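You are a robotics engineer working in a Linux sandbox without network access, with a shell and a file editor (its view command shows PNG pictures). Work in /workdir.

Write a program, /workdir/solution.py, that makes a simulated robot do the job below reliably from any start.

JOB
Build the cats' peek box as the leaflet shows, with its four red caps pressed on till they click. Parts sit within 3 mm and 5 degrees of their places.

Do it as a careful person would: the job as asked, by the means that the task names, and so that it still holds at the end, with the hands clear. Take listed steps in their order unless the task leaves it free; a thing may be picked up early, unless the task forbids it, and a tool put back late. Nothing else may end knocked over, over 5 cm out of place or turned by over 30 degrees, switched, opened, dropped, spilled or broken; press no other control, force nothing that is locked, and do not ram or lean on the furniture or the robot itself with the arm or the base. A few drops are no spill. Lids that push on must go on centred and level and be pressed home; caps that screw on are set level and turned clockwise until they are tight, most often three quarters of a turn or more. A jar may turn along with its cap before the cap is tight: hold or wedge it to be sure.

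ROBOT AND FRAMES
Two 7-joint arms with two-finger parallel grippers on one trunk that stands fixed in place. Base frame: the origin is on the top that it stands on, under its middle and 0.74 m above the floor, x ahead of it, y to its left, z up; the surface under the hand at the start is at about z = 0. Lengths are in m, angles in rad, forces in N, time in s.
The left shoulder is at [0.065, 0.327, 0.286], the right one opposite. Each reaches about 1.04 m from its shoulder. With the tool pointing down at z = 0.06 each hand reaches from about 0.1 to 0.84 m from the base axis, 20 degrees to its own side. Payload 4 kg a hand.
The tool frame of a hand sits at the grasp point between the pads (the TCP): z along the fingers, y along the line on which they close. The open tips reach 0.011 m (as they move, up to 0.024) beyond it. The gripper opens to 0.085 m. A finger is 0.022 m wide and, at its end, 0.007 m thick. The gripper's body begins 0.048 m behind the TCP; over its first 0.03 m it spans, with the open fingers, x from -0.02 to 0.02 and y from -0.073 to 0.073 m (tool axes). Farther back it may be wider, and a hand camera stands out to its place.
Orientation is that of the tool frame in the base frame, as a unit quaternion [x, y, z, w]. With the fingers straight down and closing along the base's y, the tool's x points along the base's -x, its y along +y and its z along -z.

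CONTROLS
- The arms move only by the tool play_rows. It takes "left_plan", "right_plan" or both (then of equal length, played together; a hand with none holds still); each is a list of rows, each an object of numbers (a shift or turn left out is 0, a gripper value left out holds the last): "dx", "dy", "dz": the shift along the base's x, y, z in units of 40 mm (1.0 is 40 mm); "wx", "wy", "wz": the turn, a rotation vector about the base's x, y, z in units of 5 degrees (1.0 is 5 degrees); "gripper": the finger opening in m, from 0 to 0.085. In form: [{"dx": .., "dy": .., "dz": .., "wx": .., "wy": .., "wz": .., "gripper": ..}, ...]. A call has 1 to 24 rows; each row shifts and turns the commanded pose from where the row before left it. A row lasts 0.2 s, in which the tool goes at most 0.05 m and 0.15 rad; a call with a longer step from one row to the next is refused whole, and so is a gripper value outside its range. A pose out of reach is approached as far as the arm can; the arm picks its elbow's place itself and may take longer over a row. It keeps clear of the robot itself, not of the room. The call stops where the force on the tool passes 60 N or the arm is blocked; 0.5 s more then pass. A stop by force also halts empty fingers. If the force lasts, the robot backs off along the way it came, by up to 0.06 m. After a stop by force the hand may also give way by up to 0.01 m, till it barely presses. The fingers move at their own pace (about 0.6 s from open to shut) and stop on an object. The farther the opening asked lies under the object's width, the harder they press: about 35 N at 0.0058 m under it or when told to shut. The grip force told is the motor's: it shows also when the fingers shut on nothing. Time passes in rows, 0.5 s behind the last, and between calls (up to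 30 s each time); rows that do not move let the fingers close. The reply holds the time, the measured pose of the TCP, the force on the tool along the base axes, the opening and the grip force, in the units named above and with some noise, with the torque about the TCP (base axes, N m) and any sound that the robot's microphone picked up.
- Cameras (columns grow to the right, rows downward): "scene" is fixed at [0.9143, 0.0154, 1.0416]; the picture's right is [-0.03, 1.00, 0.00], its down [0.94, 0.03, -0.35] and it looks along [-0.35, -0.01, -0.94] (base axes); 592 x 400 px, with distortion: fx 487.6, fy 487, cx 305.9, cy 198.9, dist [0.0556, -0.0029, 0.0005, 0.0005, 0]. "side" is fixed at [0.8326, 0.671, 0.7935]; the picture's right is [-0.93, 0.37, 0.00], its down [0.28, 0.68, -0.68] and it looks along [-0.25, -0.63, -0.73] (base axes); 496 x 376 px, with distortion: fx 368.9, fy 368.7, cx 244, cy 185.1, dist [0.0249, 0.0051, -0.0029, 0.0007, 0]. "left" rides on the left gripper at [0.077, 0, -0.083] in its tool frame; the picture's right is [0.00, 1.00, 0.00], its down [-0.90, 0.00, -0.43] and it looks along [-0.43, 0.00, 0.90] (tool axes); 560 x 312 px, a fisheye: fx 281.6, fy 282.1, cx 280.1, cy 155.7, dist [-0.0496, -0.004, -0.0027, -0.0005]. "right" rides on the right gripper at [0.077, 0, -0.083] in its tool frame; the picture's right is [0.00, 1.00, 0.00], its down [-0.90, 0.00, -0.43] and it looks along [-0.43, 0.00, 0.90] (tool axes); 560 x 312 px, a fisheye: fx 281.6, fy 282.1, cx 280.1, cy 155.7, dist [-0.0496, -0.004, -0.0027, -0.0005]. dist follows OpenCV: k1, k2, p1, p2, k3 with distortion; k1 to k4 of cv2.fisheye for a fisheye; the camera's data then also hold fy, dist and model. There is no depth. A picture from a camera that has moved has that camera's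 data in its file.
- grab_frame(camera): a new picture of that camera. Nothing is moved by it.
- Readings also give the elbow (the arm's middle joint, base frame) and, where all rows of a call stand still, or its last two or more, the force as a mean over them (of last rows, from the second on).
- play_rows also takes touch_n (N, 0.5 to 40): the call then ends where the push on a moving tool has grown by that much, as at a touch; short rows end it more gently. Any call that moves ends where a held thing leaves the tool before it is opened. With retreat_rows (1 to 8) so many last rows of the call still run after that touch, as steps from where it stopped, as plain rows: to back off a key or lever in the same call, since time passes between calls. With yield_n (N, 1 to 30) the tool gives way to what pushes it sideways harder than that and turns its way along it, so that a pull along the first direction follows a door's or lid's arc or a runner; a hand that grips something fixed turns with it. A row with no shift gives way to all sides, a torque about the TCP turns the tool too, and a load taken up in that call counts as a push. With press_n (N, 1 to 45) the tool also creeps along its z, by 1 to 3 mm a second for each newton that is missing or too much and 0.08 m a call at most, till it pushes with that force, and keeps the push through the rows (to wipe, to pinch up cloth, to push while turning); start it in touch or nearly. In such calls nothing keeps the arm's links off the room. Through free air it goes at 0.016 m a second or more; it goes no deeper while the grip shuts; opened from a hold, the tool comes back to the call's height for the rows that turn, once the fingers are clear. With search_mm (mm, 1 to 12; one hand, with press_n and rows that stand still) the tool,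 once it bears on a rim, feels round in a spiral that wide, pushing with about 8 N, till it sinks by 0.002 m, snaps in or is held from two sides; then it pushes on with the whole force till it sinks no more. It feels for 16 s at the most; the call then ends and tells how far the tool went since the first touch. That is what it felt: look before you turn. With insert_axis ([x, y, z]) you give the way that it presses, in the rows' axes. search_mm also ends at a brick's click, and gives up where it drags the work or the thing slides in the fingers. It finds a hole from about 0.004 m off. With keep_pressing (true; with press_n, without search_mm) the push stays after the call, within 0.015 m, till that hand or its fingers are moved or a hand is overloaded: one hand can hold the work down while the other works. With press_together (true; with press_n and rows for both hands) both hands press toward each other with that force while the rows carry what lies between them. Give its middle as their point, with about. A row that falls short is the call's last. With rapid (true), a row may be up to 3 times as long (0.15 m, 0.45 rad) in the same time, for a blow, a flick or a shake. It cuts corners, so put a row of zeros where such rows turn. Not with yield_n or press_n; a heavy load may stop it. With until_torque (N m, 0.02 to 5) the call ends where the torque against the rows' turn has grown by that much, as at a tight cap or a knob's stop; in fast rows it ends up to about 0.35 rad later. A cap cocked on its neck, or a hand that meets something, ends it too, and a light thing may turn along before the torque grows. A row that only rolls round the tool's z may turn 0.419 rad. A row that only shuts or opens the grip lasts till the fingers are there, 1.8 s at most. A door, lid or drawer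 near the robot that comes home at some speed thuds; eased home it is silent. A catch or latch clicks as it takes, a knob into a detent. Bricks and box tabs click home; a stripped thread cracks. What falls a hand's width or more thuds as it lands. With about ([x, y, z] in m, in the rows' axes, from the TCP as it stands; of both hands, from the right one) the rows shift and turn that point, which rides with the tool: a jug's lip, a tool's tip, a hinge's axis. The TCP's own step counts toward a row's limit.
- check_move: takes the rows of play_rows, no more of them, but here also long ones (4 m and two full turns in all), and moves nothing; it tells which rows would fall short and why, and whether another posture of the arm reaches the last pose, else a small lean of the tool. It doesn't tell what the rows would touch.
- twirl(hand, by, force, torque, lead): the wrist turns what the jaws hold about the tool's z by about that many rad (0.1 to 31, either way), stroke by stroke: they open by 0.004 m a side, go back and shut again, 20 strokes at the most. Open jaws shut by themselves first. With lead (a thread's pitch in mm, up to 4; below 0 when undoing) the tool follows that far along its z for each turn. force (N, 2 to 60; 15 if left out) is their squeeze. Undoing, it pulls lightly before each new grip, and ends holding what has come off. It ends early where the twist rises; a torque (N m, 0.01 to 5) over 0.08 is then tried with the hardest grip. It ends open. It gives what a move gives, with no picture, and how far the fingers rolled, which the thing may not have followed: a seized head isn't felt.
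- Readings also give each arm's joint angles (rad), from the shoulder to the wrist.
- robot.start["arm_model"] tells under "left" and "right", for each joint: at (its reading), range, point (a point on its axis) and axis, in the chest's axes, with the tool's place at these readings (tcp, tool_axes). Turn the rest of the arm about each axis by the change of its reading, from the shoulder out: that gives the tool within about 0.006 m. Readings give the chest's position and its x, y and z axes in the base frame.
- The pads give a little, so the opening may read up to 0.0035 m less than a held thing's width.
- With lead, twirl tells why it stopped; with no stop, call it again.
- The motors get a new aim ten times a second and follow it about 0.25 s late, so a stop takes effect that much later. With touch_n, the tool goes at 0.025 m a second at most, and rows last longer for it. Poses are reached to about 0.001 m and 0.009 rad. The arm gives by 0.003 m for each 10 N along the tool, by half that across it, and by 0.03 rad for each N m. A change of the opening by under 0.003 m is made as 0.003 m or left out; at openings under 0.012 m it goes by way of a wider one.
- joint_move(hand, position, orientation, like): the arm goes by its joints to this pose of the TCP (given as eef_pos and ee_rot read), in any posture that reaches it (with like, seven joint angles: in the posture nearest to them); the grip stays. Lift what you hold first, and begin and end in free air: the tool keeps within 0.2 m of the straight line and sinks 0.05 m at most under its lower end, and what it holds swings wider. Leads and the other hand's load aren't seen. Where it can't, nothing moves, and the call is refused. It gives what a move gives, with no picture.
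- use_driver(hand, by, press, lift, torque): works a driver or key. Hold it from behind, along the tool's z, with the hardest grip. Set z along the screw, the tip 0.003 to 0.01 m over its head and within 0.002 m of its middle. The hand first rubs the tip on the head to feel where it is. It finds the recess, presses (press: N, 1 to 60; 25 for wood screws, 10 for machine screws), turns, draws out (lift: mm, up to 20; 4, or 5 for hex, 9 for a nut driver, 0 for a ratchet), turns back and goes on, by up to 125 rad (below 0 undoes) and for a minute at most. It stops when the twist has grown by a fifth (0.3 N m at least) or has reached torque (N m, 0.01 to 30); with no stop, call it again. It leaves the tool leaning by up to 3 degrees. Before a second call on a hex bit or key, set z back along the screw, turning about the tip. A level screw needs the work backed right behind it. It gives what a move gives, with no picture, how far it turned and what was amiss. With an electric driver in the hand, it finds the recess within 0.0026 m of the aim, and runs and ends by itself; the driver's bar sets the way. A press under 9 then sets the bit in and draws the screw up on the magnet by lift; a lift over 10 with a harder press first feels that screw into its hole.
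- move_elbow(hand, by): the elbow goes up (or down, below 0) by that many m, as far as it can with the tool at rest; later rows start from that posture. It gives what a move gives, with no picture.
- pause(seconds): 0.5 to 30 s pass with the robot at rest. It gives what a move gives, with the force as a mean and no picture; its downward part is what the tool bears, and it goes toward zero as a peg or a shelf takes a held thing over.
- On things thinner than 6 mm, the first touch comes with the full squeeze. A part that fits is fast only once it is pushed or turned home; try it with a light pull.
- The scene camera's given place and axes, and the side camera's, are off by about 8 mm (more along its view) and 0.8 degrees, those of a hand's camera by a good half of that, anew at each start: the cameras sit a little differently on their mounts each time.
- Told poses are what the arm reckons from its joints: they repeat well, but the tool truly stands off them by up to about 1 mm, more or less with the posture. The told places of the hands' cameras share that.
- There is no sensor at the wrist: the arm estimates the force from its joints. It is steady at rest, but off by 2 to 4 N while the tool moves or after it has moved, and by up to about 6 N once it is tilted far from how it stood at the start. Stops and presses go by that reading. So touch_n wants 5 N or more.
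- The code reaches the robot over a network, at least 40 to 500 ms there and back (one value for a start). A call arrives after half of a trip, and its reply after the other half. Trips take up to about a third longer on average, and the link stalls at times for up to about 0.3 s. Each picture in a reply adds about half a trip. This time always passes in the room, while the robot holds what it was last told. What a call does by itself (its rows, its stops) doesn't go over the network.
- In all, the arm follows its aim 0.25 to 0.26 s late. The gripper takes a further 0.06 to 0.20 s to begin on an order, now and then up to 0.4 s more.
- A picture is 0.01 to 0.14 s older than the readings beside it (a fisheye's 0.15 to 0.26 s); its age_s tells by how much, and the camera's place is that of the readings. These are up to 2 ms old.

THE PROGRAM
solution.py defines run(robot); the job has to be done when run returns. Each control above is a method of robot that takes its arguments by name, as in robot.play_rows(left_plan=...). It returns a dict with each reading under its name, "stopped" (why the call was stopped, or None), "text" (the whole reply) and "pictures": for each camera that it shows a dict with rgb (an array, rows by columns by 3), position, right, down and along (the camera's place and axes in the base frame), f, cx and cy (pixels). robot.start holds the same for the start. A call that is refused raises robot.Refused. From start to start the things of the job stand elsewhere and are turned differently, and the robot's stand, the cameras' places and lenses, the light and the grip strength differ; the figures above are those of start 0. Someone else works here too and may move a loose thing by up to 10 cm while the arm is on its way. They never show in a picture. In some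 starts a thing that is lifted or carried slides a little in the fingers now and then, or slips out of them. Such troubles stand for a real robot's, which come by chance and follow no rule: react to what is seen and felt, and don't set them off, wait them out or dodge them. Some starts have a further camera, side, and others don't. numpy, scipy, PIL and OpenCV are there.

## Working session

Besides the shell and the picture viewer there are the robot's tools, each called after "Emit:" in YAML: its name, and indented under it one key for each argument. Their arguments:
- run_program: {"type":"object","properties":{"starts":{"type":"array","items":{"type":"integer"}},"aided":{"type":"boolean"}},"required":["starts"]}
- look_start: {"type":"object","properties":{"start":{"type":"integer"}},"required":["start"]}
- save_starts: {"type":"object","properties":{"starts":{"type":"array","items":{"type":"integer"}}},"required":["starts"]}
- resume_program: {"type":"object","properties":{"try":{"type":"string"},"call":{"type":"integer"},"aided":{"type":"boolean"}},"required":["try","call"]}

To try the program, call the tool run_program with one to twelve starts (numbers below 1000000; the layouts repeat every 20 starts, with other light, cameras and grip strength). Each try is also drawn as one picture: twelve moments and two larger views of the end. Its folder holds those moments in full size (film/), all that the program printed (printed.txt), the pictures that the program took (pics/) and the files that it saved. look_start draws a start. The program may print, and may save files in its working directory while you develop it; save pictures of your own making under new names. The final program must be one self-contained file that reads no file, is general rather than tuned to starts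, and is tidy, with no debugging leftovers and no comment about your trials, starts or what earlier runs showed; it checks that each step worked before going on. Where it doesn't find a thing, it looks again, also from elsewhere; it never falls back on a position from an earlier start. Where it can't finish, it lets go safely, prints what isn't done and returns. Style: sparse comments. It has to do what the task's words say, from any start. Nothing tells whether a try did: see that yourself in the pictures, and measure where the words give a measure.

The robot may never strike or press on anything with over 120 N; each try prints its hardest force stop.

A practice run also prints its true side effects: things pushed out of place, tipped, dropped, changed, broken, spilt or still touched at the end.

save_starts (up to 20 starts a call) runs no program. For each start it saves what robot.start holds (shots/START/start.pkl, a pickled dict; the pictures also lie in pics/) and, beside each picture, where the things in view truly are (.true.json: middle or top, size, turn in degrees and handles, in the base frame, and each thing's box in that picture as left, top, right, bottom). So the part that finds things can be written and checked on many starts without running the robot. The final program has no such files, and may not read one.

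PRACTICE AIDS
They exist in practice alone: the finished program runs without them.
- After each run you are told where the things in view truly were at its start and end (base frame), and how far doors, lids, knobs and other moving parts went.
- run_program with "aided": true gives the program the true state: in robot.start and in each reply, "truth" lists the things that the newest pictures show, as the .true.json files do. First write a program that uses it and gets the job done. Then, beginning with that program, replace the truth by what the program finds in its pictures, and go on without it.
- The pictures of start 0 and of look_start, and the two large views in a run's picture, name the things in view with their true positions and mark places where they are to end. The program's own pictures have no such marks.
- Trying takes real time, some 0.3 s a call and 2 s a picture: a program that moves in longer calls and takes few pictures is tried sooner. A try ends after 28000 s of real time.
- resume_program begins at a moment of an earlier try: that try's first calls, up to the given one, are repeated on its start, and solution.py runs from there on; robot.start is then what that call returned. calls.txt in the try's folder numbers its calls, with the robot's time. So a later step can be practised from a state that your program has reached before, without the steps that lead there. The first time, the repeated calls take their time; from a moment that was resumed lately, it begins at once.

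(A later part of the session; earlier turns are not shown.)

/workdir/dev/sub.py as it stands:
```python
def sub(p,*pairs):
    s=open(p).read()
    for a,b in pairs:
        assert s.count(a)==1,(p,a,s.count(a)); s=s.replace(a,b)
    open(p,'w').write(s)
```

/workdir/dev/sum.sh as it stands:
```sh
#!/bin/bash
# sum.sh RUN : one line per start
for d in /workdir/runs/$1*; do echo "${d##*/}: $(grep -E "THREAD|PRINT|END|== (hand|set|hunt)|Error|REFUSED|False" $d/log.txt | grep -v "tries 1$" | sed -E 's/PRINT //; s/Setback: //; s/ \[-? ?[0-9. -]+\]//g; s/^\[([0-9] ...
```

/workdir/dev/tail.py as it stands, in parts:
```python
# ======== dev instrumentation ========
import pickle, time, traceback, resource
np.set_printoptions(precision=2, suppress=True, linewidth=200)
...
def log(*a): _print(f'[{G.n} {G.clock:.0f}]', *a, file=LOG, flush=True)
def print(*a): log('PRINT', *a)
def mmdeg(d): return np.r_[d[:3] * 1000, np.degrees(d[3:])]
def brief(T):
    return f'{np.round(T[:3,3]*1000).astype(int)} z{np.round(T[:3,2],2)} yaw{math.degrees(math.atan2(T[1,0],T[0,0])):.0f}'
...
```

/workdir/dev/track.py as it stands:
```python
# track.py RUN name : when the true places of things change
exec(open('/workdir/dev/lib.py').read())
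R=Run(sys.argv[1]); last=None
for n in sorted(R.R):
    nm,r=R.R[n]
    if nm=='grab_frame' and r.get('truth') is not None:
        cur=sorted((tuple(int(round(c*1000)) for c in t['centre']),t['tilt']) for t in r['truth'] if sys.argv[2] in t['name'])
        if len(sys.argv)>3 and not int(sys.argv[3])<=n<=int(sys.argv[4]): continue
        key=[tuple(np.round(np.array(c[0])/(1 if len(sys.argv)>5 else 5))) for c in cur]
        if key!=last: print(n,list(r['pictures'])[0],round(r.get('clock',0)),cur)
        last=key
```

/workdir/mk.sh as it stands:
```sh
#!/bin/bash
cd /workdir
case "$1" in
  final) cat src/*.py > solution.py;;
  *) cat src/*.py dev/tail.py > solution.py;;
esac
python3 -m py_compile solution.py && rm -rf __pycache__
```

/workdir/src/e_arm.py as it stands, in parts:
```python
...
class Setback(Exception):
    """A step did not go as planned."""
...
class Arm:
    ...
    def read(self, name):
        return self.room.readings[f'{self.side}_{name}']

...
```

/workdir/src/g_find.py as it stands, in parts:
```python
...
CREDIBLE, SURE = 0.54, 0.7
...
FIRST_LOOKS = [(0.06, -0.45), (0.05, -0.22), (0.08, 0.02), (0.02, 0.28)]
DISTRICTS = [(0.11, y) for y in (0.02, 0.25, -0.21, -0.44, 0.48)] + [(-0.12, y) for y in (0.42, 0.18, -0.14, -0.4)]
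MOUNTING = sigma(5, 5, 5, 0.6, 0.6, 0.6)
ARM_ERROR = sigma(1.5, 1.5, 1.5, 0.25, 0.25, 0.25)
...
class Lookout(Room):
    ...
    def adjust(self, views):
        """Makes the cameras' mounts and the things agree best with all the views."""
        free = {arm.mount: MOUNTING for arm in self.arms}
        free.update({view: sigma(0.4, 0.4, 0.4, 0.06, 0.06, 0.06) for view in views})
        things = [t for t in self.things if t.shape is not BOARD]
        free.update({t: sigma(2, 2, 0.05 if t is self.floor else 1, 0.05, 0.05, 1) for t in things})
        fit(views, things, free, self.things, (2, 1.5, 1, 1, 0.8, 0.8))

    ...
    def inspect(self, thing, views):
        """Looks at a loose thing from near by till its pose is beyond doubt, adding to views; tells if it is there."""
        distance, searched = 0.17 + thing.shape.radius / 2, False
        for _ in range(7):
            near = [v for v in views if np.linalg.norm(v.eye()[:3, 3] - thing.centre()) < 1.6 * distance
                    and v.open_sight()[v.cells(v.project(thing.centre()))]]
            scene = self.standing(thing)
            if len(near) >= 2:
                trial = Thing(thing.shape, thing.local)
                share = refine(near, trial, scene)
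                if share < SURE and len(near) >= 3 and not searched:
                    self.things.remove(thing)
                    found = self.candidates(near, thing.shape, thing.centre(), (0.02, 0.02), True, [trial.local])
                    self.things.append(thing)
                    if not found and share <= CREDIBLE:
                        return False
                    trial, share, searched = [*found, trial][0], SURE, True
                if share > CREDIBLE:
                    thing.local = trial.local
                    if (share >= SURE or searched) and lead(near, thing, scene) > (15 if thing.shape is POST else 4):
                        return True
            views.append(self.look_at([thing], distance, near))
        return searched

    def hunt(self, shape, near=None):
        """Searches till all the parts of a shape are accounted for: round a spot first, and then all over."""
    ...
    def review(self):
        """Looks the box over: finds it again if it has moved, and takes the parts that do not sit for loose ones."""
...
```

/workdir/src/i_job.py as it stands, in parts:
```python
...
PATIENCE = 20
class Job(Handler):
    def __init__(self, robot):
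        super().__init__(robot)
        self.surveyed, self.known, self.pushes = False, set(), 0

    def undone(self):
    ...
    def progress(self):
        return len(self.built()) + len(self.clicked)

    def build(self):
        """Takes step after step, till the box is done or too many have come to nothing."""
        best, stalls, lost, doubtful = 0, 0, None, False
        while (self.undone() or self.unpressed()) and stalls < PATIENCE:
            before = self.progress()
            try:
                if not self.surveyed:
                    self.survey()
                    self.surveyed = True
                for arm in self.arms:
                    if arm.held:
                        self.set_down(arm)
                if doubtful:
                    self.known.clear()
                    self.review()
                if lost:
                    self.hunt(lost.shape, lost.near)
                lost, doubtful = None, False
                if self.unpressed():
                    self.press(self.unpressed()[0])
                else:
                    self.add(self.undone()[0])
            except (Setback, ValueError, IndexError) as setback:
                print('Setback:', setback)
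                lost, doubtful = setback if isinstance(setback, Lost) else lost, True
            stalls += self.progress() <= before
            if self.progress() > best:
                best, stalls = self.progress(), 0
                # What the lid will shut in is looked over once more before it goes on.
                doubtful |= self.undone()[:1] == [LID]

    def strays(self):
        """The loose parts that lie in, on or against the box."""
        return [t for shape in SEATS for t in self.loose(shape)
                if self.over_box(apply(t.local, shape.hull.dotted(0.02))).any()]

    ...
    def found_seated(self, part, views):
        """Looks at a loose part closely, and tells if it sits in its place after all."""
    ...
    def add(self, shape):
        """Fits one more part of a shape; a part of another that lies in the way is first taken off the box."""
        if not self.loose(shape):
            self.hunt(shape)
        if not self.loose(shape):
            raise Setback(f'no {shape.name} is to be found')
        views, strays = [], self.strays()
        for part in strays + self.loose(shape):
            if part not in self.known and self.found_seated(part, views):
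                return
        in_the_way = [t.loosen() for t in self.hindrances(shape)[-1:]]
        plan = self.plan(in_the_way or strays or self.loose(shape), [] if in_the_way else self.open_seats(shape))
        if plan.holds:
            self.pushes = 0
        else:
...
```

```bash
cd /workdir; python3 - <<'E'
exec(open('dev/sub.py').read())
sub('src/g_find.py',
("""DISTRICTS = [(0.11, y) for y in (0.02, 0.25, -0.21, -0.44, 0.48)] + [(-0.12, y) for y in (0.42, 0.18, -0.14, -0.4)]
""","""DISTRICTS = [(x, y) for x in (0.11, -0.12) for y in (0.02, 0.25, -0.21, -0.44, 0.48)]
"""),
("""        distance, searched = 0.17 + thing.shape.radius / 2, False
""","""        distance, searched, share = 0.17 + thing.shape.radius / 2, False, 0
"""),
("""        return searched

""","""        return searched or share >= SURE

"""))
sub('src/i_job.py',
("""        best, stalls, lost, doubtful = 0, 0, None, False
""","""        best, lost, doubtful = 0, [], False
"""),
("and stalls < PATIENCE:","and self.stalls < PATIENCE:"),
("""                    self.known.clear()
                    self.review()
                if lost:
                    self.hunt(lost.shape, lost.near)
                lost, doubtful = None, False
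""","""                    self.take_stock(lost)
                doubtful = False
                while lost:
                    loss = lost.pop()
                    self.hunt(loss.shape, loss.near)
"""),
("""                lost, doubtful = setback if isinstance(setback, Lost) else lost, True
            stalls += self.progress() <= before
            if self.progress() > best:
                best, stalls = self.progress(), 0
""","""                lost, doubtful = lost + [setback] * isinstance(setback, Lost), True
            self.stalls += self.progress() <= before
            if self.progress() > best:
                best, self.stalls = self.progress(), 0
"""),
("""        self.surveyed, self.known, self.pushes = False, set(), 0
""","""        self.surveyed, self.known, self.pushes, self.stalls = False, set(), 0, 0
"""),
("""    def strays(self):
""","""    def take_stock(self, lost):
        \"\"\"Looks over the box and what lies loose on it, adding to lost what is gone.\"\"\"
        self.known.clear()
        self.review()
        views = []
        for part in reversed(self.strays()):
            try:
                self.found_seated(part, views)
            except Lost as loss:
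                lost.append(loss)

    def strays(self):
"""),
("""            raise Setback(f'no {shape.name} is to be found')
""","""            self.stalls += 3
            raise Setback(f'no {shape.name} is to be found')
"""))
E
sed -i "s/t\['tilt'\]/t.get('tilt')/" dev/track.py; ./mk.sh; sed -n '/^class Job/,/def make_room/p' src/i_job.py
```

```text
class Job(Handler):
    def __init__(self, robot):
        super().__init__(robot)
        self.surveyed, self.known, self.pushes, self.stalls = False, set(), 0, 0

    def undone(self):
        return [shape for shape in SEATS if self.open_seats(shape)]

    def unpressed(self):
        return [t for t in self.built() if t.shape is CAP and t not in self.clicked]

    def progress(self):
        return len(self.built()) + len(self.clicked)

    def build(self):
        """Takes step after step, till the box is done or too many have come to nothing."""
        best, lost, doubtful = 0, [], False
        while (self.undone() or self.unpressed()) and self.stalls < PATIENCE:
            before = self.progress()
            try:
                if not self.surveyed:
                    self.survey()
                    self.surveyed = True
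                for arm in self.arms:
                    if arm.held:
                        self.set_down(arm)
                if doubtful:
                    self.take_stock(lost)
                doubtful = False
                while lost:
                    loss = lost.pop()
                    self.hunt(loss.shape, loss.near)
                if self.unpressed():
                    self.press(self.unpressed()[0])
                else:
                    self.add(self.undone()[0])
            except (Setback, ValueError, IndexError) as setback:
                print('Setback:', setback)
                lost, doubtful = lost + [setback] * isinstance(setback, Lost), True
            self.stalls += self.progress() <= before
            if self.progress() > best:
                best, self.stalls = self.progress(), 0
                # What the lid will shut in is looked over once more before it goes on.
                doubtful |= self.undone()[:1] == [LID]

    def take_stock(self, lost):
        """Looks over the box and what lies loose on it, adding to lost what is gone."""
        self.known.clear()
        self.review()
        views = []
        for part in reversed(self.strays()):
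            try:
                self.found_seated(part, views)
            except Lost as loss:
                lost.append(loss)

    def strays(self):
        """The loose parts that lie in, on or against the box."""
        return [t for shape in SEATS for t in self.loose(shape)
                if self.over_box(apply(t.local, shape.hull.dotted(0.02))).any()]

    def hindrances(self, shape):
        """What has to come off the box before a shape goes on: strays, and later parts against its open seats."""
        steps = list(SEATS)
        seats = Boxes.join(shape.hull.at(self.floor.at() @ seat) for seat in self.open_seats(shape))
        later = [t for t in self.built() if t.shape in steps[steps.index(shape) + 1:]]
        found = [t for t in later if t.shape.hull.at(t.at()).gap(seats) < 2 * MM]
        return sorted(found + [t for t in self.strays() if t.shape is not shape], key=lambda t: steps.index(t.shape))

    def found_seated(self, part, views):
        """Looks at a loose part closely, and tells if it sits in its place after all."""
        if not self.inspect(part, views):
            self.things.remove(part)
            raise Lost(part.shape, part.centre())
        self.known.add(part)
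        seats = [(misfit(part.shape, part.local, self.floor.at() @ seat), seat) for seat in self.open_seats(part.shape)]
        gap, seat = min(seats, key=lambda option: option[0])
        if SEATED < gap < 4 * SEATED:
            self.register(views[-3:])
            gap = misfit(part.shape, part.local, self.floor.at() @ seat)
        if gap <= SEATED:
            part.parent, part.local = self.floor, seat
        return gap <= SEATED

    def add(self, shape):
        """Fits one more part of a shape; a part of another that lies in the way is first taken off the box."""
        if not self.loose(shape):
            self.hunt(shape)
        if not self.loose(shape):
            self.stalls += 3
            raise Setback(f'no {shape.name} is to be found')
        views, strays = [], self.strays()
        for part in strays + self.loose(shape):
            if part not in self.known and self.found_seated(part, views):
                return
        in_the_way = [t.loosen() for t in self.hindrances(shape)[-1:]]
        plan = self.plan(in_the_way or strays or self.loose(shape), [] if in_the_way else self.open_seats(shape))
        if plan.holds:
            self.pushes = 0
        else:
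            plan = self.make_room(plan.part)
        part, (arm, g), clicks = plan.part, plan.holds[0], self.clicks
        with self.attempt(arm, part.local @ grasps(part.shape)[0][g]):
            self.pick(part, arm, g)
            if plan.seat is None:
                raise BadHold(f'the {part.shape.name} has to be laid down and taken anew')
            if plan.meeting is not None:
                self.hand_over(part, plan.meeting, *plan.holds[1])
        arm = plan.holds[-1][0]
        with self.attempt(arm, self.floor.at() @ plan.seat @ inv(part.local)):
            self.fit_in(arm, plan.seat)
        self.release(arm)
        if self.clicks > clicks:
            self.clicked.add(part)
        self.confirm(part, plan.seat)

    def make_room(self, part):
```

```bash
cd /workdir; python3 - <<'E'
exec(open('dev/sub.py').read())
sub('dev/tail.py',("def print(*a): log('PRINT', *a)","""def print(*a):
    log('PRINT', *a)
    if sys.exc_info()[1] is not None and not isinstance(sys.exc_info()[1], Setback): log(traceback.format_exc())"""),
("import pickle, time, traceback, resource","import pickle, time, traceback, resource, sys"))
E
./mk.sh; awk 'length>120' src/*.py; rm -rf runs/030_start310/pics
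```

```text
(no output)
```

Emit:
run_program:
  starts: [318,319,320,321,323,324,325,326,327,328]
  aided: true

```text
start 318: the program ran to its end; ended at 2800 s after 1203 calls; force stops 0; side effects: none; picture: runs/031_start318/film.png
truly, at the start (base frame, m): corner post middle [0.672, -0.447, 0.052], turned -52.0 degrees; corner post middle [0.635, -0.339, 0.053], turned 90.0 degrees; corner post middle [0.578, -0.524, 0.013], turned 161.0 degrees; corner post middle [0.692, -0.221, 0.052], turned 130.0 degrees; long wall middle [0.455, 0.255, 0.038], turned 90.0 degrees; short wall middle [0.555, 0.255, 0.039], turned 90.0 degrees; long wall middle [0.405, 0.255, 0.038], turned 90.0 degrees; short wall middle [0.505, 0.255, 0.039], turned 90.0 degrees; long divider middle [0.655, 0.255, 0.04], turned 90.0 degrees; short divider middle [0.605, 0.255, 0.041], turned 90.0 degrees; peek box lid middle [0.465, -0.305, 0.033], turned 90.0 degrees; post cap middle [0.697, -0.02, 0.02], turned -89.0 degrees; post cap middle [0.591, -0.227, 0.02], turned 149.0 degrees; post cap middle [0.648, -0.025, 0.02], turned -177.0 degrees; post cap middle [0.648, 0.07, 0.02], turned 90.0 degrees; peek box floor middle [0.5, -0.02, 0.018], turned 90.0 degrees
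truly, at the end (base frame, m): corner post middle [0.434, 0.078, 0.057], turned -90.0 degrees; corner post middle [0.568, -0.116, 0.057], turned 90.0 degrees; corner post middle [0.568, 0.078, 0.057], turned 178.0 degrees; corner post middle [0.434, -0.116, 0.057], turned 0.0 degrees; long wall middle [0.434, -0.019, 0.054], turned -90.0 degrees; short wall middle [0.501, -0.116, 0.055], turned 0.0 degrees; long wall middle [0.568, -0.018, 0.054], turned 90.0 degrees; short wall middle [0.501, 0.079, 0.055], turned -180.0 degrees; long divider middle [0.501, -0.018, 0.052], turned 90.0 degrees; short divider middle [0.501, -0.019, 0.053], turned 180.0 degrees; peek box lid middle [0.5, -0.019, 0.099], turned 90.0 degrees; post cap middle [0.568, -0.116, 0.1], turned -121.0 degrees; post cap middle [0.408, -0.138, 0.022], turned 97.0 degrees; post cap middle [0.434, 0.078, 0.1], turned -86.0 degrees; post cap middle [0.434, -0.116, 0.1], turned -93.0 degrees

start 319: the program ran to its end; ended at 1483 s after 826 calls; force stops 0; side effects: none; picture: runs/031_start319/film.png
truly, at the start (base frame, m): corner post middle [0.58, -0.372, 0.042], turned -130.0 degrees; corner post middle [0.635, -0.239, 0.053], turned 90.0 degrees; corner post middle [0.635, -0.173, 0.053], turned 0.0 degrees; corner post middle [0.598, -0.121, 0.052], turned 135.0 degrees; long wall middle [0.455, 0.355, 0.038], turned 90.0 degrees; short wall middle [0.555, 0.355, 0.039], turned 90.0 degrees; long wall middle [0.405, 0.355, 0.038], turned 90.0 degrees; short wall middle [0.505, 0.355, 0.039], turned 90.0 degrees; long divider middle [0.655, 0.355, 0.04], turned 90.0 degrees; short divider middle [0.605, 0.355, 0.041], turned 90.0 degrees; peek box lid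 middle [0.465, -0.205, 0.033], turned 90.0 degrees; post cap middle [0.648, -0.01, 0.02], turned 90.0 degrees; post cap middle [0.648, 0.05, 0.02], turned 90.0 degrees; post cap middle [0.5, 0.254, 0.02], turned -96.0 degrees; post cap middle [0.648, 0.17, 0.02], turned 90.0 degrees; peek box leaflet middle [0.224, 0.036, 0.133], turned 88.0 degrees
truly, at the end (base frame, m): corner post middle [0.434, -0.016, 0.057], turned 0.0 degrees; corner post middle [0.434, 0.177, 0.057], turned -89.0 degrees; corner post middle [0.568, -0.017, 0.057], turned 90.0 degrees; corner post middle [0.569, 0.177, 0.057], turned -180.0 degrees; long wall middle [0.568, 0.08, 0.054], turned 90.0 degrees; short wall middle [0.501, -0.016, 0.055], turned 0.0 degrees; long wall middle [0.434, 0.081, 0.054], turned 90.0 degrees; short wall middle [0.502, 0.177, 0.055], turned 0.0 degrees; long divider middle [0.502, 0.08, 0.052], turned 90.0 degrees; short divider middle [0.502, 0.08, 0.053], turned 0.0 degrees; peek box lid middle [0.501, 0.08, 0.099], turned 90.0 degrees; post cap middle [0.568, -0.017, 0.1], turned -82.0 degrees; post cap middle [0.434, 0.177, 0.1], turned 93.0 degrees; post cap middle [0.569, 0.177, 0.1], turned 164.0 degrees; post cap middle [0.434, -0.016, 0.1], turned 100.0 degrees; tea towel middle [0.75, -0.702, 0.142], its own corners [[0.917, -0.815, 0.14], [0.915, -0.811, 0.142], [0.908, -0.812, 0.143], [0.904, -0.812, 0.146]], 27% lying open

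start 320: the program ran to its end; ended at 1332 s after 766 calls; force stops 0; side effects: none; picture: runs/031_start320/film.png
truly, at the start (base frame, m): corner post middle [0.635, -0.305, 0.053], turned -180.0 degrees; corner post middle [0.635, -0.239, 0.053], turned 90.0 degrees; corner post middle [0.612, -0.367, 0.042], turned -70.0 degrees; corner post middle [0.635, -0.107, 0.053], turned -180.0 degrees; long wall middle [0.455, 0.355, 0.038], turned 90.0 degrees; short wall middle [0.555, 0.355, 0.039], turned 90.0 degrees; long wall middle [0.405, 0.355, 0.038], turned 90.0 degrees; short wall middle [0.505, 0.355, 0.039], turned 90.0 degrees; long divider middle [0.655, 0.355, 0.04], turned 90.0 degrees; short divider middle [0.605, 0.355, 0.041], turned 90.0 degrees; peek box lid middle [0.465, -0.205, 0.033], turned 90.0 degrees; post cap middle [0.648, -0.01, 0.02], turned 90.0 degrees; post cap middle [0.648, 0.05, 0.02], turned 90.0 degrees; post cap middle [0.648, 0.11, 0.02], turned 90.0 degrees; post cap middle [0.648, 0.17, 0.02], turned 90.0 degrees; peek box floor middle [0.5, 0.08, 0.018], turned 90.0 degrees
truly, at the end (base frame, m): corner post middle [0.568, -0.017, 0.057], turned 90.0 degrees; corner post middle [0.568, 0.177, 0.057], turned 180.0 degrees; corner post middle [0.434, -0.017, 0.057], turned 2.0 degrees; corner post middle [0.434, 0.177, 0.057], turned -90.0 degrees; long wall middle [0.568, 0.081, 0.054], turned 90.0 degrees; short wall middle [0.502, -0.016, 0.055], turned 180.0 degrees; long wall middle [0.434, 0.08, 0.054], turned 90.0 degrees; short wall middle [0.501, 0.177, 0.055], turned 0.0 degrees; long divider middle [0.501, 0.081, 0.052], turned 90.0 degrees; short divider middle [0.5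, 0.08, 0.053], turned 180.0 degrees; peek box lid middle [0.501, 0.08, 0.099], turned 90.0 degrees; post cap middle [0.434, -0.017, 0.1], turned -32.0 degrees; post cap middle [0.568, -0.017, 0.1], turned 177.0 degrees; post cap middle [0.568, 0.177, 0.1], turned -117.0 degrees; post cap middle [0.434, 0.177, 0.1], turned 156.0 degrees; tea towel middle [0.75, -0.701, 0.142], its own corners [[0.917, -0.815, 0.14], [0.915, -0.811, 0.142], [0.909, -0.812, 0.143], [0.904, -0.812, 0.146]], 27% lying open

start 321: the program ran to its end; ended at 1532 s after 851 calls; force stops 0; side effects: none; picture: runs/031_start321/film.png
truly, at the start (base frame, m): corner post middle [0.628, -0.369, 0.042], turned 157.0 degrees; corner post middle [0.595, -0.404, 0.013], turned -159.0 degrees; corner post middle [0.524, -0.404, 0.013], turned 165.0 degrees; corner post middle [0.635, -0.107, 0.053], turned -180.0 degrees; long wall middle [0.455, 0.355, 0.038], turned 90.0 degrees; short wall middle [0.555, 0.355, 0.039], turned 90.0 degrees; long wall middle [0.405, 0.355, 0.038], turned 90.0 degrees; short wall middle [0.505, 0.355, 0.039], turned 90.0 degrees; long divider middle [0.655, 0.355, 0.04], turned 90.0 degrees; short divider middle [0.605, 0.355, 0.041], turned 90.0 degrees; peek box lid middle [0.465, -0.205, 0.033], turned 90.0 degrees; post cap middle [0.648, -0.01, 0.02], turned 90.0 degrees; post cap middle [0.686, -0.125, 0.02], turned 55.0 degrees; post cap middle [0.648, 0.11, 0.02], turned 90.0 degrees; post cap middle [0.691, 0.082, 0.02], turned 68.0 degrees; peek box floor middle [0.5, 0.08, 0.018], turned 90.0 degrees
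truly, at the end (base frame, m): corner post middle [0.568, -0.016, 0.057], turned 90.0 degrees; corner post middle [0.568, 0.178, 0.057], turned -180.0 degrees; corner post middle [0.434, -0.016, 0.057], turned 0.0 degrees; corner post middle [0.434, 0.177, 0.057], turned -90.0 degrees; long wall middle [0.568, 0.081, 0.054], turned 90.0 degrees; short wall middle [0.501, 0.177, 0.055], turned -180.0 degrees; long wall middle [0.434, 0.08, 0.054], turned -90.0 degrees; short wall middle [0.501, -0.017, 0.055], turned 0.0 degrees; long divider middle [0.501, 0.08, 0.052], turned 90.0 degrees; short divider middle [0.501, 0.08, 0.053], turned 0.0 degrees; peek box lid middle [0.5, 0.08, 0.099], turned -90.0 degrees; post cap middle [0.434, -0.016, 0.1], turned -3.0 degrees; post cap middle [0.568, -0.016, 0.1], turned 49.0 degrees; post cap middle [0.568, 0.178, 0.1], turned 163.0 degrees; post cap middle [0.434, 0.177, 0.1], turned 132.0 degrees; tea towel middle [0.75, -0.701, 0.142], its own corners [[0.917, -0.815, 0.14], [0.915, -0.811, 0.142], [0.909, -0.812, 0.143], [0.904, -0.812, 0.146]], 27% lying open

start 323: the program ran to its end; ended at 1218 s after 723 calls; force stops 0; side effects: none; picture: runs/031_start323/film.png
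truly, at the start (base frame, m): corner post middle [0.613, -0.47, 0.042], turned 134.0 degrees; corner post middle [0.679, -0.439, 0.052], turned -148.0 degrees; corner post middle [0.635, -0.273, 0.053], turned 0.0 degrees; corner post middle [0.677, -0.22, 0.052], turned 134.0 degrees; long wall middle [0.455, 0.255, 0.038], turned 90.0 degrees; short wall middle [0.555, 0.255, 0.039], turned 90.0 degrees; long wall middle [0.405, 0.255, 0.038], turned 90.0 degrees; short wall middle [0.505, 0.255, 0.039], turned 90.0 degrees; long divider middle [0.655, 0.255, 0.04], turned 90.0 degrees; short divider middle [0.605, 0.255, 0.041], turned 90.0 degrees; peek box lid middle [0.465, -0.305, 0.033], turned 90.0 degrees; post cap middle [0.648, -0.11, 0.02], turned 90.0 degrees; post cap middle [0.713, -0.028, 0.014], turned 26.0 degrees; post cap middle [0.526, 0.124, 0.02], turned -84.0 degrees; post cap middle [0.648, 0.07, 0.02], turned 90.0 degrees; peek box leaflet middle [0.227, 0.073, 0.133], turned 91.0 degrees
truly, at the end (base frame, m): corner post middle [0.434, -0.117, 0.057], turned 0.0 degrees; corner post middle [0.567, 0.078, 0.057], turned 180.0 degrees; corner post middle [0.433, 0.077, 0.057], turned -90.0 degrees; corner post middle [0.568, -0.117, 0.057], turned 88.0 degrees; long wall middle [0.434, -0.019, 0.054], turned -90.0 degrees; short wall middle [0.501, 0.078, 0.055], turned -180.0 degrees; long wall middle [0.568, -0.019, 0.054], turned 90.0 degrees; short wall middle [0.501, -0.116, 0.055], turned 0.0 degrees; long divider middle [0.5, -0.019, 0.052], turned 90.0 degrees; short divider middle [0.501, -0.02, 0.053], turned -180.0 degrees; peek box lid middle [0.5, -0.019, 0.099], turned 90.0 degrees; post cap middle [0.433, 0.077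, 0.1], turned -152.0 degrees; post cap middle [0.568, -0.117, 0.1], turned 103.0 degrees; post cap middle [0.567, 0.078, 0.1], turned -89.0 degrees; post cap middle [0.434, -0.117, 0.1], turned -72.0 degrees

start 324: the program ran to its end; ended at 1234 s after 742 calls; force stops 0; side effects: none; picture: runs/031_start324/film.png
truly, at the start (base frame, m): corner post middle [0.543, -0.404, 0.013], turned 161.0 degrees; corner post middle [0.635, -0.239, 0.053], turned 90.0 degrees; corner post middle [0.635, -0.173, 0.053], turned 0.0 degrees; corner post middle [0.635, -0.107, 0.053], turned 180.0 degrees; long wall middle [0.455, 0.355, 0.038], turned 90.0 degrees; short wall middle [0.555, 0.355, 0.039], turned 90.0 degrees; long wall middle [0.405, 0.355, 0.038], turned 90.0 degrees; short wall middle [0.505, 0.355, 0.039], turned 90.0 degrees; long divider middle [0.655, 0.355, 0.04], turned 90.0 degrees; short divider middle [0.605, 0.355, 0.041], turned 90.0 degrees; peek box lid middle [0.465, -0.205, 0.033], turned 90.0 degrees; post cap middle [0.648, -0.01, 0.02], turned 90.0 degrees; post cap middle [0.633, 0.072, 0.02], turned -89.0 degrees; post cap middle [0.648, 0.11, 0.02], turned 90.0 degrees; post cap middle [0.648, 0.17, 0.02], turned 90.0 degrees; peek box leaflet middle [0.238, 0.021, 0.133], turned 87.0 degrees
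truly, at the end (base frame, m): corner post middle [0.567, 0.178, 0.057], turned -180.0 degrees; corner post middle [0.434, -0.016, 0.057], turned 0.0 degrees; corner post middle [0.568, -0.016, 0.057], turned 90.0 degrees; corner post middle [0.434, 0.178, 0.057], turned -90.0 degrees; long wall middle [0.568, 0.081, 0.054], turned 90.0 degrees; short wall middle [0.501, 0.178, 0.055], turned 180.0 degrees; long wall middle [0.433, 0.081, 0.054], turned 90.0 degrees; short wall middle [0.501, -0.016, 0.055], turned -180.0 degrees; long divider middle [0.5, 0.081, 0.052], turned 90.0 degrees; short divider middle [0.5, 0.08, 0.053], turned -180.0 degrees; peek box lid middle [0.5, 0.081, 0.099], turned 90.0 degrees; post cap middle [0.568, -0.016, 0.1], turned 21.0 degrees; post cap middle [0.434, -0.016, 0.1], turned 1.0 degrees; post cap middle [0.567, 0.178, 0.1], turned 149.0 degrees; post cap middle [0.434, 0.178, 0.1], turned 62.0 degrees; tea towel middle [0.75, -0.702, 0.142], its own corners [[0.917, -0.815, 0.14], [0.915, -0.811, 0.142], [0.908, -0.812, 0.143], [0.904, -0.812, 0.146]], 27% lying open

start 325: the program ran to its end; ended at 1570 s after 898 calls; force stops 0; side effects: none; picture: runs/031_start325/film.png
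truly, at the start (base frame, m): corner post middle [0.572, -0.519, 0.013], turned 164.0 degrees; corner post middle [0.635, -0.339, 0.053], turned 90.0 degrees; corner post middle [0.635, -0.273, 0.053], turned 0.0 degrees; corner post middle [0.593, -0.221, 0.052], turned -97.0 degrees; long wall middle [0.455, 0.255, 0.038], turned 90.0 degrees; short wall middle [0.555, 0.255, 0.039], turned 90.0 degrees; long wall middle [0.405, 0.255, 0.038], turned 90.0 degrees; short wall middle [0.505, 0.255, 0.039], turned 90.0 degrees; long divider middle [0.655, 0.255, 0.04], turned 90.0 degrees; short divider middle [0.605, 0.255, 0.041], turned 90.0 degrees; peek box lid middle [0.465, -0.305, 0.033], turned 90.0 degrees; post cap middle [0.648, -0.11, 0.02], turned 90.0 degrees; post cap middle [0.502, 0.147, 0.02], turned -112.0 degrees; post cap middle [0.648, 0.01, 0.02], turned 90.0 degrees; post cap middle [0.648, 0.07, 0.02], turned 90.0 degrees; peek box floor middle [0.5, -0.02, 0.018], turned 90.0 degrees
truly, at the end (base frame, m): corner post middle [0.567, 0.077, 0.057], turned -180.0 degrees; corner post middle [0.433, 0.077, 0.057], turned -91.0 degrees; corner post middle [0.434, -0.117, 0.057], turned 0.0 degrees; corner post middle [0.568, -0.117, 0.057], turned 90.0 degrees; long wall middle [0.568, -0.019, 0.054], turned -90.0 degrees; short wall middle [0.502, -0.117, 0.055], turned 0.0 degrees; long wall middle [0.434, -0.02, 0.054], turned 90.0 degrees; short wall middle [0.501, 0.077, 0.055], turned -180.0 degrees; long divider middle [0.501, -0.02, 0.052], turned -90.0 degrees; short divider middle [0.501, -0.02, 0.053], turned -180.0 degrees; peek box lid middle [0.5, -0.02, 0.099], turned -90.0 degrees; post cap middle [0.568, -0.117, 0.1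], turned -6.0 degrees; post cap middle [0.567, 0.077, 0.1], turned 59.0 degrees; post cap middle [0.433, 0.077, 0.1], turned -168.0 degrees; post cap middle [0.434, -0.117, 0.1], turned 98.0 degrees

start 326: the program ran to its end; ended at 1734 s after 980 calls; force stops 0; side effects: none; picture: runs/031_start326/film.png
truly, at the start (base frame, m): corner post middle [0.582, -0.325, 0.042], turned -102.0 degrees; corner post middle [0.693, -0.374, 0.013], turned -174.0 degrees; corner post middle [0.645, -0.37, 0.013], turned -172.0 degrees; corner post middle [0.635, -0.057, 0.053], turned 180.0 degrees; long wall middle [0.455, 0.405, 0.038], turned 90.0 degrees; short wall middle [0.555, 0.405, 0.039], turned 90.0 degrees; long wall middle [0.405, 0.405, 0.038], turned 90.0 degrees; short wall middle [0.505, 0.405, 0.039], turned 90.0 degrees; long divider middle [0.655, 0.405, 0.04], turned 90.0 degrees; short divider middle [0.605, 0.405, 0.041], turned 90.0 degrees; peek box lid middle [0.465, -0.155, 0.033], turned 90.0 degrees; post cap middle [0.648, 0.04, 0.02], turned 90.0 degrees; post cap middle [0.693, 0.138, 0.02], turned -175.0 degrees; post cap middle [0.648, 0.16, 0.02], turned 90.0 degrees; post cap middle [0.713, 0.177, 0.014], turned 2.0 degrees; peek box floor middle [0.5, 0.13, 0.018], turned 90.0 degrees
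truly, at the end (base frame, m): corner post middle [0.568, 0.033, 0.057], turned 90.0 degrees; corner post middle [0.434, 0.227, 0.057], turned -90.0 degrees; corner post middle [0.568, 0.227, 0.057], turned 180.0 degrees; corner post middle [0.434, 0.033, 0.057], turned 0.0 degrees; long wall middle [0.568, 0.13, 0.054], turned 90.0 degrees; short wall middle [0.501, 0.033, 0.055], turned -180.0 degrees; long wall middle [0.434, 0.13, 0.054], turned 90.0 degrees; short wall middle [0.5, 0.227, 0.055], turned 0.0 degrees; long divider middle [0.501, 0.13, 0.052], turned 90.0 degrees; short divider middle [0.501, 0.13, 0.053], turned 0.0 degrees; peek box lid middle [0.5, 0.13, 0.099], turned 90.0 degrees; post cap middle [0.568, 0.033, 0.1], turned -166.0 degrees; post cap middle [0.434, 0.227, 0.1], turned -73.0 degrees; post cap middle [0.434, 0.033, 0.1], turned 21.0 degrees; post cap middle [0.568, 0.227, 0.1], turned 117.0 degrees; tea towel middle [0.75, -0.652, 0.142], its own corners [[0.917, -0.765, 0.14], [0.915, -0.761, 0.142], [0.908, -0.762, 0.143], [0.904, -0.762, 0.146]], 27% lying open

start 327: the program ran to its end; ended at 1202 s after 722 calls; force stops 0; side effects: none; picture: runs/031_start327/film.png
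truly, at the start (base frame, m): corner post middle [0.635, -0.405, 0.053], turned -180.0 degrees; corner post middle [0.655, -0.465, 0.042], turned -95.0 degrees; corner post middle [0.635, -0.273, 0.053], turned 0.0 degrees; corner post middle [0.635, -0.207, 0.053], turned -180.0 degrees; long wall middle [0.455, 0.255, 0.038], turned 90.0 degrees; short wall middle [0.555, 0.255, 0.039], turned 90.0 degrees; long wall middle [0.405, 0.255, 0.038], turned 90.0 degrees; short wall middle [0.505, 0.255, 0.039], turned 90.0 degrees; long divider middle [0.655, 0.255, 0.04], turned 90.0 degrees; short divider middle [0.605, 0.255, 0.041], turned 90.0 degrees; peek box lid middle [0.465, -0.305, 0.033], turned 90.0 degrees; post cap middle [0.648, -0.11, 0.02], turned 90.0 degrees; post cap middle [0.681, -0.023, 0.02], turned -179.0 degrees; post cap middle [0.587, -0.23, 0.02], turned 115.0 degrees; post cap middle [0.648, 0.07, 0.02], turned 90.0 degrees; peek box floor middle [0.5, -0.02, 0.018], turned 90.0 degrees
truly, at the end (base frame, m): corner post middle [0.434, -0.116, 0.057], turned 0.0 degrees; corner post middle [0.568, 0.077, 0.057], turned -179.0 degrees; corner post middle [0.434, 0.078, 0.057], turned -90.0 degrees; corner post middle [0.568, -0.117, 0.057], turned 90.0 degrees; long wall middle [0.434, -0.019, 0.054], turned 90.0 degrees; short wall middle [0.501, -0.116, 0.055], turned 0.0 degrees; long wall middle [0.568, -0.02, 0.054], turned 90.0 degrees; short wall middle [0.501, 0.077, 0.055], turned 0.0 degrees; long divider middle [0.501, -0.019, 0.052], turned -90.0 degrees; short divider middle [0.501, -0.019, 0.053], turned 180.0 degrees; peek box lid middle [0.501, -0.02, 0.099], turned -90.0 degrees; post cap middle [0.568, -0.117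, 0.1], turned -1.0 degrees; post cap middle [0.434, -0.116, 0.1], turned 23.0 degrees; post cap middle [0.434, 0.078, 0.1], turned -58.0 degrees; post cap middle [0.568, 0.077, 0.1], turned -9.0 degrees

start 328: the program ran to its end; ended at 1393 s after 748 calls; force stops 0; side effects: none; picture: runs/031_start328/film.png
truly, at the start (base frame, m): corner post middle [0.568, -0.406, 0.013], turned -16.0 degrees; corner post middle [0.628, -0.371, 0.042], turned 86.0 degrees; corner post middle [0.635, -0.173, 0.053], turned 0.0 degrees; corner post middle [0.635, -0.107, 0.053], turned 180.0 degrees; long wall middle [0.455, 0.355, 0.038], turned 90.0 degrees; short wall middle [0.555, 0.355, 0.039], turned 90.0 degrees; long wall middle [0.405, 0.355, 0.038], turned 90.0 degrees; short wall middle [0.505, 0.355, 0.039], turned 90.0 degrees; long divider middle [0.655, 0.355, 0.04], turned 90.0 degrees; short divider middle [0.605, 0.355, 0.041], turned 90.0 degrees; peek box lid middle [0.465, -0.205, 0.033], turned 90.0 degrees; post cap middle [0.49, 0.264, 0.02], turned -93.0 degrees; post cap middle [0.648, 0.05, 0.02], turned 90.0 degrees; post cap middle [0.648, 0.11, 0.02], turned 90.0 degrees; post cap middle [0.648, 0.17, 0.02], turned 90.0 degrees; peek box leaflet middle [0.203, 0.008, 0.133], turned 85.0 degrees
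truly, at the end (base frame, m): corner post middle [0.568, 0.177, 0.057], turned 180.0 degrees; corner post middle [0.567, -0.017, 0.057], turned 90.0 degrees; corner post middle [0.434, -0.017, 0.057], turned 0.0 degrees; corner post middle [0.434, 0.177, 0.057], turned -90.0 degrees; long wall middle [0.434, 0.08, 0.054], turned 90.0 degrees; short wall middle [0.501, -0.017, 0.055], turned 0.0 degrees; long wall middle [0.568, 0.08, 0.054], turned -90.0 degrees; short wall middle [0.5, 0.177, 0.055], turned -180.0 degrees; long divider middle [0.501, 0.08, 0.052], turned -90.0 degrees; short divider middle [0.501, 0.08, 0.053], turned -180.0 degrees; peek box lid middle [0.5, 0.08, 0.099], turned 90.0 degrees; post cap middle [0.567, -0.017, 0.1], turned 65.0 degrees; post cap middle [0.434, -0.017, 0.1], turned -159.0 degrees; post cap middle [0.568, 0.177, 0.1], turned -160.0 degrees; post cap middle [0.434, 0.177, 0.102], turned 22.0 degrees; tea towel middle [0.75, -0.702, 0.142], its own corners [[0.917, -0.815, 0.14], [0.915, -0.811, 0.142], [0.908, -0.812, 0.143], [0.904, -0.812, 0.146]], 27% lying open
```

```bash
cd /workdir; dev/sum.sh 031 26 | sed -E 's/true\[[^|]*//g'; echo; grep -E "PLAN cap|press|heard|sits cap|THREAD cap" runs/031_start328/log.txt | cut -c1-200
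```

```text
031_start318: 275 == hand_over  #56|593 lost a cap|607 == hunt cap #139|762 lost a cap|776 == hunt cap #172|801 there is no way to get at the cap|825 there is no way to get at the cap|845 there is no way to get at the cap|869 there is no way to get at the cap|889 there is no way to get at the cap|913 there is no way to get at the cap|933 there is no way to get at the cap|957 there is no way to get at the cap|977 there is no way to get at the cap|1001 there is no way to get at the cap|1021 there is no way to get at the cap|1045 there is no way to get at the cap|1065 there is no way to get at the cap|1089 there is no way to get at the cap|1109 there is no way to get at the cap|1133 there is no way to get at the cap|1153 there is no way to get at the cap|1177 there is no way to get at the cap|1197 there is no way to get at the cap|1203 Not done: 1 x cap to fit|1203 END cpu 554 MB 338|
031_start319: 307 THREAD post 12 tries 2|374 THREAD long wall 58 tries 2|481 THREAD short wall 58 tries 2|718 the cap is not where it was|742 inspect cap False +3 0.03 0 z[0. 0. 1.] yaw-147 |742 lost a cap|756 == hunt cap #175|826 The peek box is built.|826 END cpu 290 MB 348|
031_start320: 326 lost a long wall|341 == hunt long wall #72|766 The peek box is built.|766 END cpu 249 MB 341|
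031_start321: 187 the post has shifted in the hand|187 == set_down  #35|278 == hand_over  #54|328 == hand_over  #64|381 == hand_over  #74|576 THREAD short wall 58 tries 2|631 THREAD short wall 58 tries 2|851 The peek box is built.|851 END cpu 271 MB 341|
031_start323: 405 THREAD long wall 58 tries 2|723 The peek box is built.|723 END cpu 252 MB 337|
031_start324: 282 == hand_over  #55|381 THREAD long wall 58 tries 2|742 The peek box is built.|742 END cpu 242 MB 337|
031_start325: 199 lost a post|211 == hunt post #39|336 == hand_over  #63|388 == hand_over  #73|661 lost a lid|674 == hunt lid #154|898 The peek box is built.|898 END cpu 300 MB 332|
031_start326: 95 lost a long divider|108 == hunt long divider #16|138 == hand_over  #22|314 == hand_over  #60|368 == hand_over  #70|370 lost a post|384 == hunt post #77|425 == hand_over  #84|696 lost a lid|709 == hunt lid #165|810 the cap is not where it was|835 inspect cap False +3 0.01 -2 z[ 0. -0.  1.] yaw121 |835 lost a cap|850 == hunt cap #197|980 The peek box is built.|980 END cpu 324 MB 341|
031_start327: 722 The peek box is built.|722 END cpu 238 MB 332|
031_start328: 299 == hand_over  #58|748 The peek box is built.|748 END cpu 265 MB 340|

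[607 1134] PLAN cap 0.76 [647  51  10] z[ 0. -0.  1.] yaw-173 seat [ 97. -67.  80.] left [ 0  0 31] z[ 0.  0. -1.] yaw150 lean 0 0 cpu 1.9 #138
[630 1179] THREAD cap 9 tries 1
[634 1184] sits cap True [ 0.2 -0.3  1.4 -0.1  0.   0. ] misfit 1.5 [ 0.71 73.83] lead 13 true[ 0.5 -0.8  2.6] yaw-159.0 tilt0 #142
[636 1188]    press at [-0.8 -0.1 44.7] [0.1, 1.3, 0.0] None
[637 1190]    press at [ 0.2 -0.1 21. ] [0.1, 0.1, 0.7] stopped in row 7 (left hand): the force on the tool changed 
[638 1193]     play_rows heard: snap
[638 1193]    press at [ 1.6 -1.4 19.8] [-3.5, 5.4, 24.9] None
[639 1195]    press at [ 0.   0.6 56.2] [0.7, 0.7, -1.3] None
[640 1196]    press at [-0.1  0.6 56. ] [0.5, 0.7, -1.4] None
[640 1196] PLAN cap 0.77 [648 170  10] z[0. 0. 1.] yaw127 seat [-97. -67.  80.] left [ 0  0 31] z[ 0.  0. -1.] yaw-150 lean 0 0 cpu 1.1 #144
[661 1230] THREAD cap 9 tries 1
[665 1234] sits cap True [ 0.4  0.1  0.8 -0.2 -0.  -0. ] misfit 0.9 [ 0.75 71.55] lead 17 true[ 1.3 -0.3  2.7] yaw23.0 tilt0 #148
[667 1238]    press at [ 0.7  0.2 45.3] [0.8, 1.2, 0.4] None
[668 1241]     play_rows heard: snap stopped in row 8 (left hand): touch
[668 1241]    press at [-0.5 -0.1 21.1] [-0.3, 0.7, 1.1] stopped in row 8 (left hand): the force on the tool changed 
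[669 1243]    press at [-0.6 -0.1 71.1] [0.6, 0.2, -2.8] None
[670 1244]    press at [-0.7 -0.1 70.9] [0.3, 0.0, -2.9] None
[670 1244] PLAN cap 0.77 [647 111  10] z[ 0. -0.  1.] yaw-140 seat [-97.  67.  80.] left [ 0  0 31] z[ 0.  0. -1.] yaw120 lean 0 0 cpu 0.7 #150
[695 1289] THREAD cap 9 tries 1
[699 1294] sits cap True [-0.  -0.1  1.4  0.2 -0.  -0. ] misfit 1.4 [ 0.8  76.09] lead 25 true[-0.4 -0.9  2.9] yaw-160.0 tilt0 #154
[701 1298]    press at [ 0.4  0.3 45.3] [0.8, 1.4, -0.1] None
[702 1300]    press at [-0.2  0.4 21.5] [-0.2, 0.8, 2.9] stopped in row 8 (left hand): the force on the tool changed 
[703 1303]    press at [ 3.1 -0.3 21.2] [-4.2, 2.9, 25.1] None
[704 1306]     play_rows heard: snap
[704 1306]    press at [ 5.3 -0.8 20.1] [-8.5, 4.9, 45.2] None
[705 1308]    press at [-0.4  0.1 42.5] [1.5, 1.7, -2.2] None
[706 1309]    press at [-0.5  0.1 42.3] [1.6, 1.5, -2.2] None
[706 1309] PLAN cap 0.8 [490 264  10] z[-0.  0.  1.] yaw-127 seat [97. 67. 80.] left [ 0  0 31] z[ 0.  0. -1.] yaw-120 lean 0 0 cpu 0.4 #156
[732 1357] THREAD cap 9 tries 1
[736 1362] sits cap True [ 0.1 -0.2  1.4 -0.   0.2  0. ] misfit 1.4 [ 0.77 73.41] lead 24 true[-0.1 -0.5  2.6] yaw64.0 tilt0 #160
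[738 1367]    press at [-0.2  0.2 45.9] [0.8, 0.4, -0.8] None
[739 1369]    press at [-0.2  0.2 21. ] [0.4, -0.8, 1.1] stopped in row 8 (left hand): the force on the tool changed 
[740 1372]     play_rows heard: snap
[740 1372]    press at [ 2.2 -1.3 19.6] [-6.4, 4.2, 24.5] None
[741 1374]    press at [ 0.1 -0.2 51.3] [1.1, 1.8, -2.1] None
[742 1376]    press at [-0.2  0.  50.8] [0.9, 0.5, -0.4] None
```

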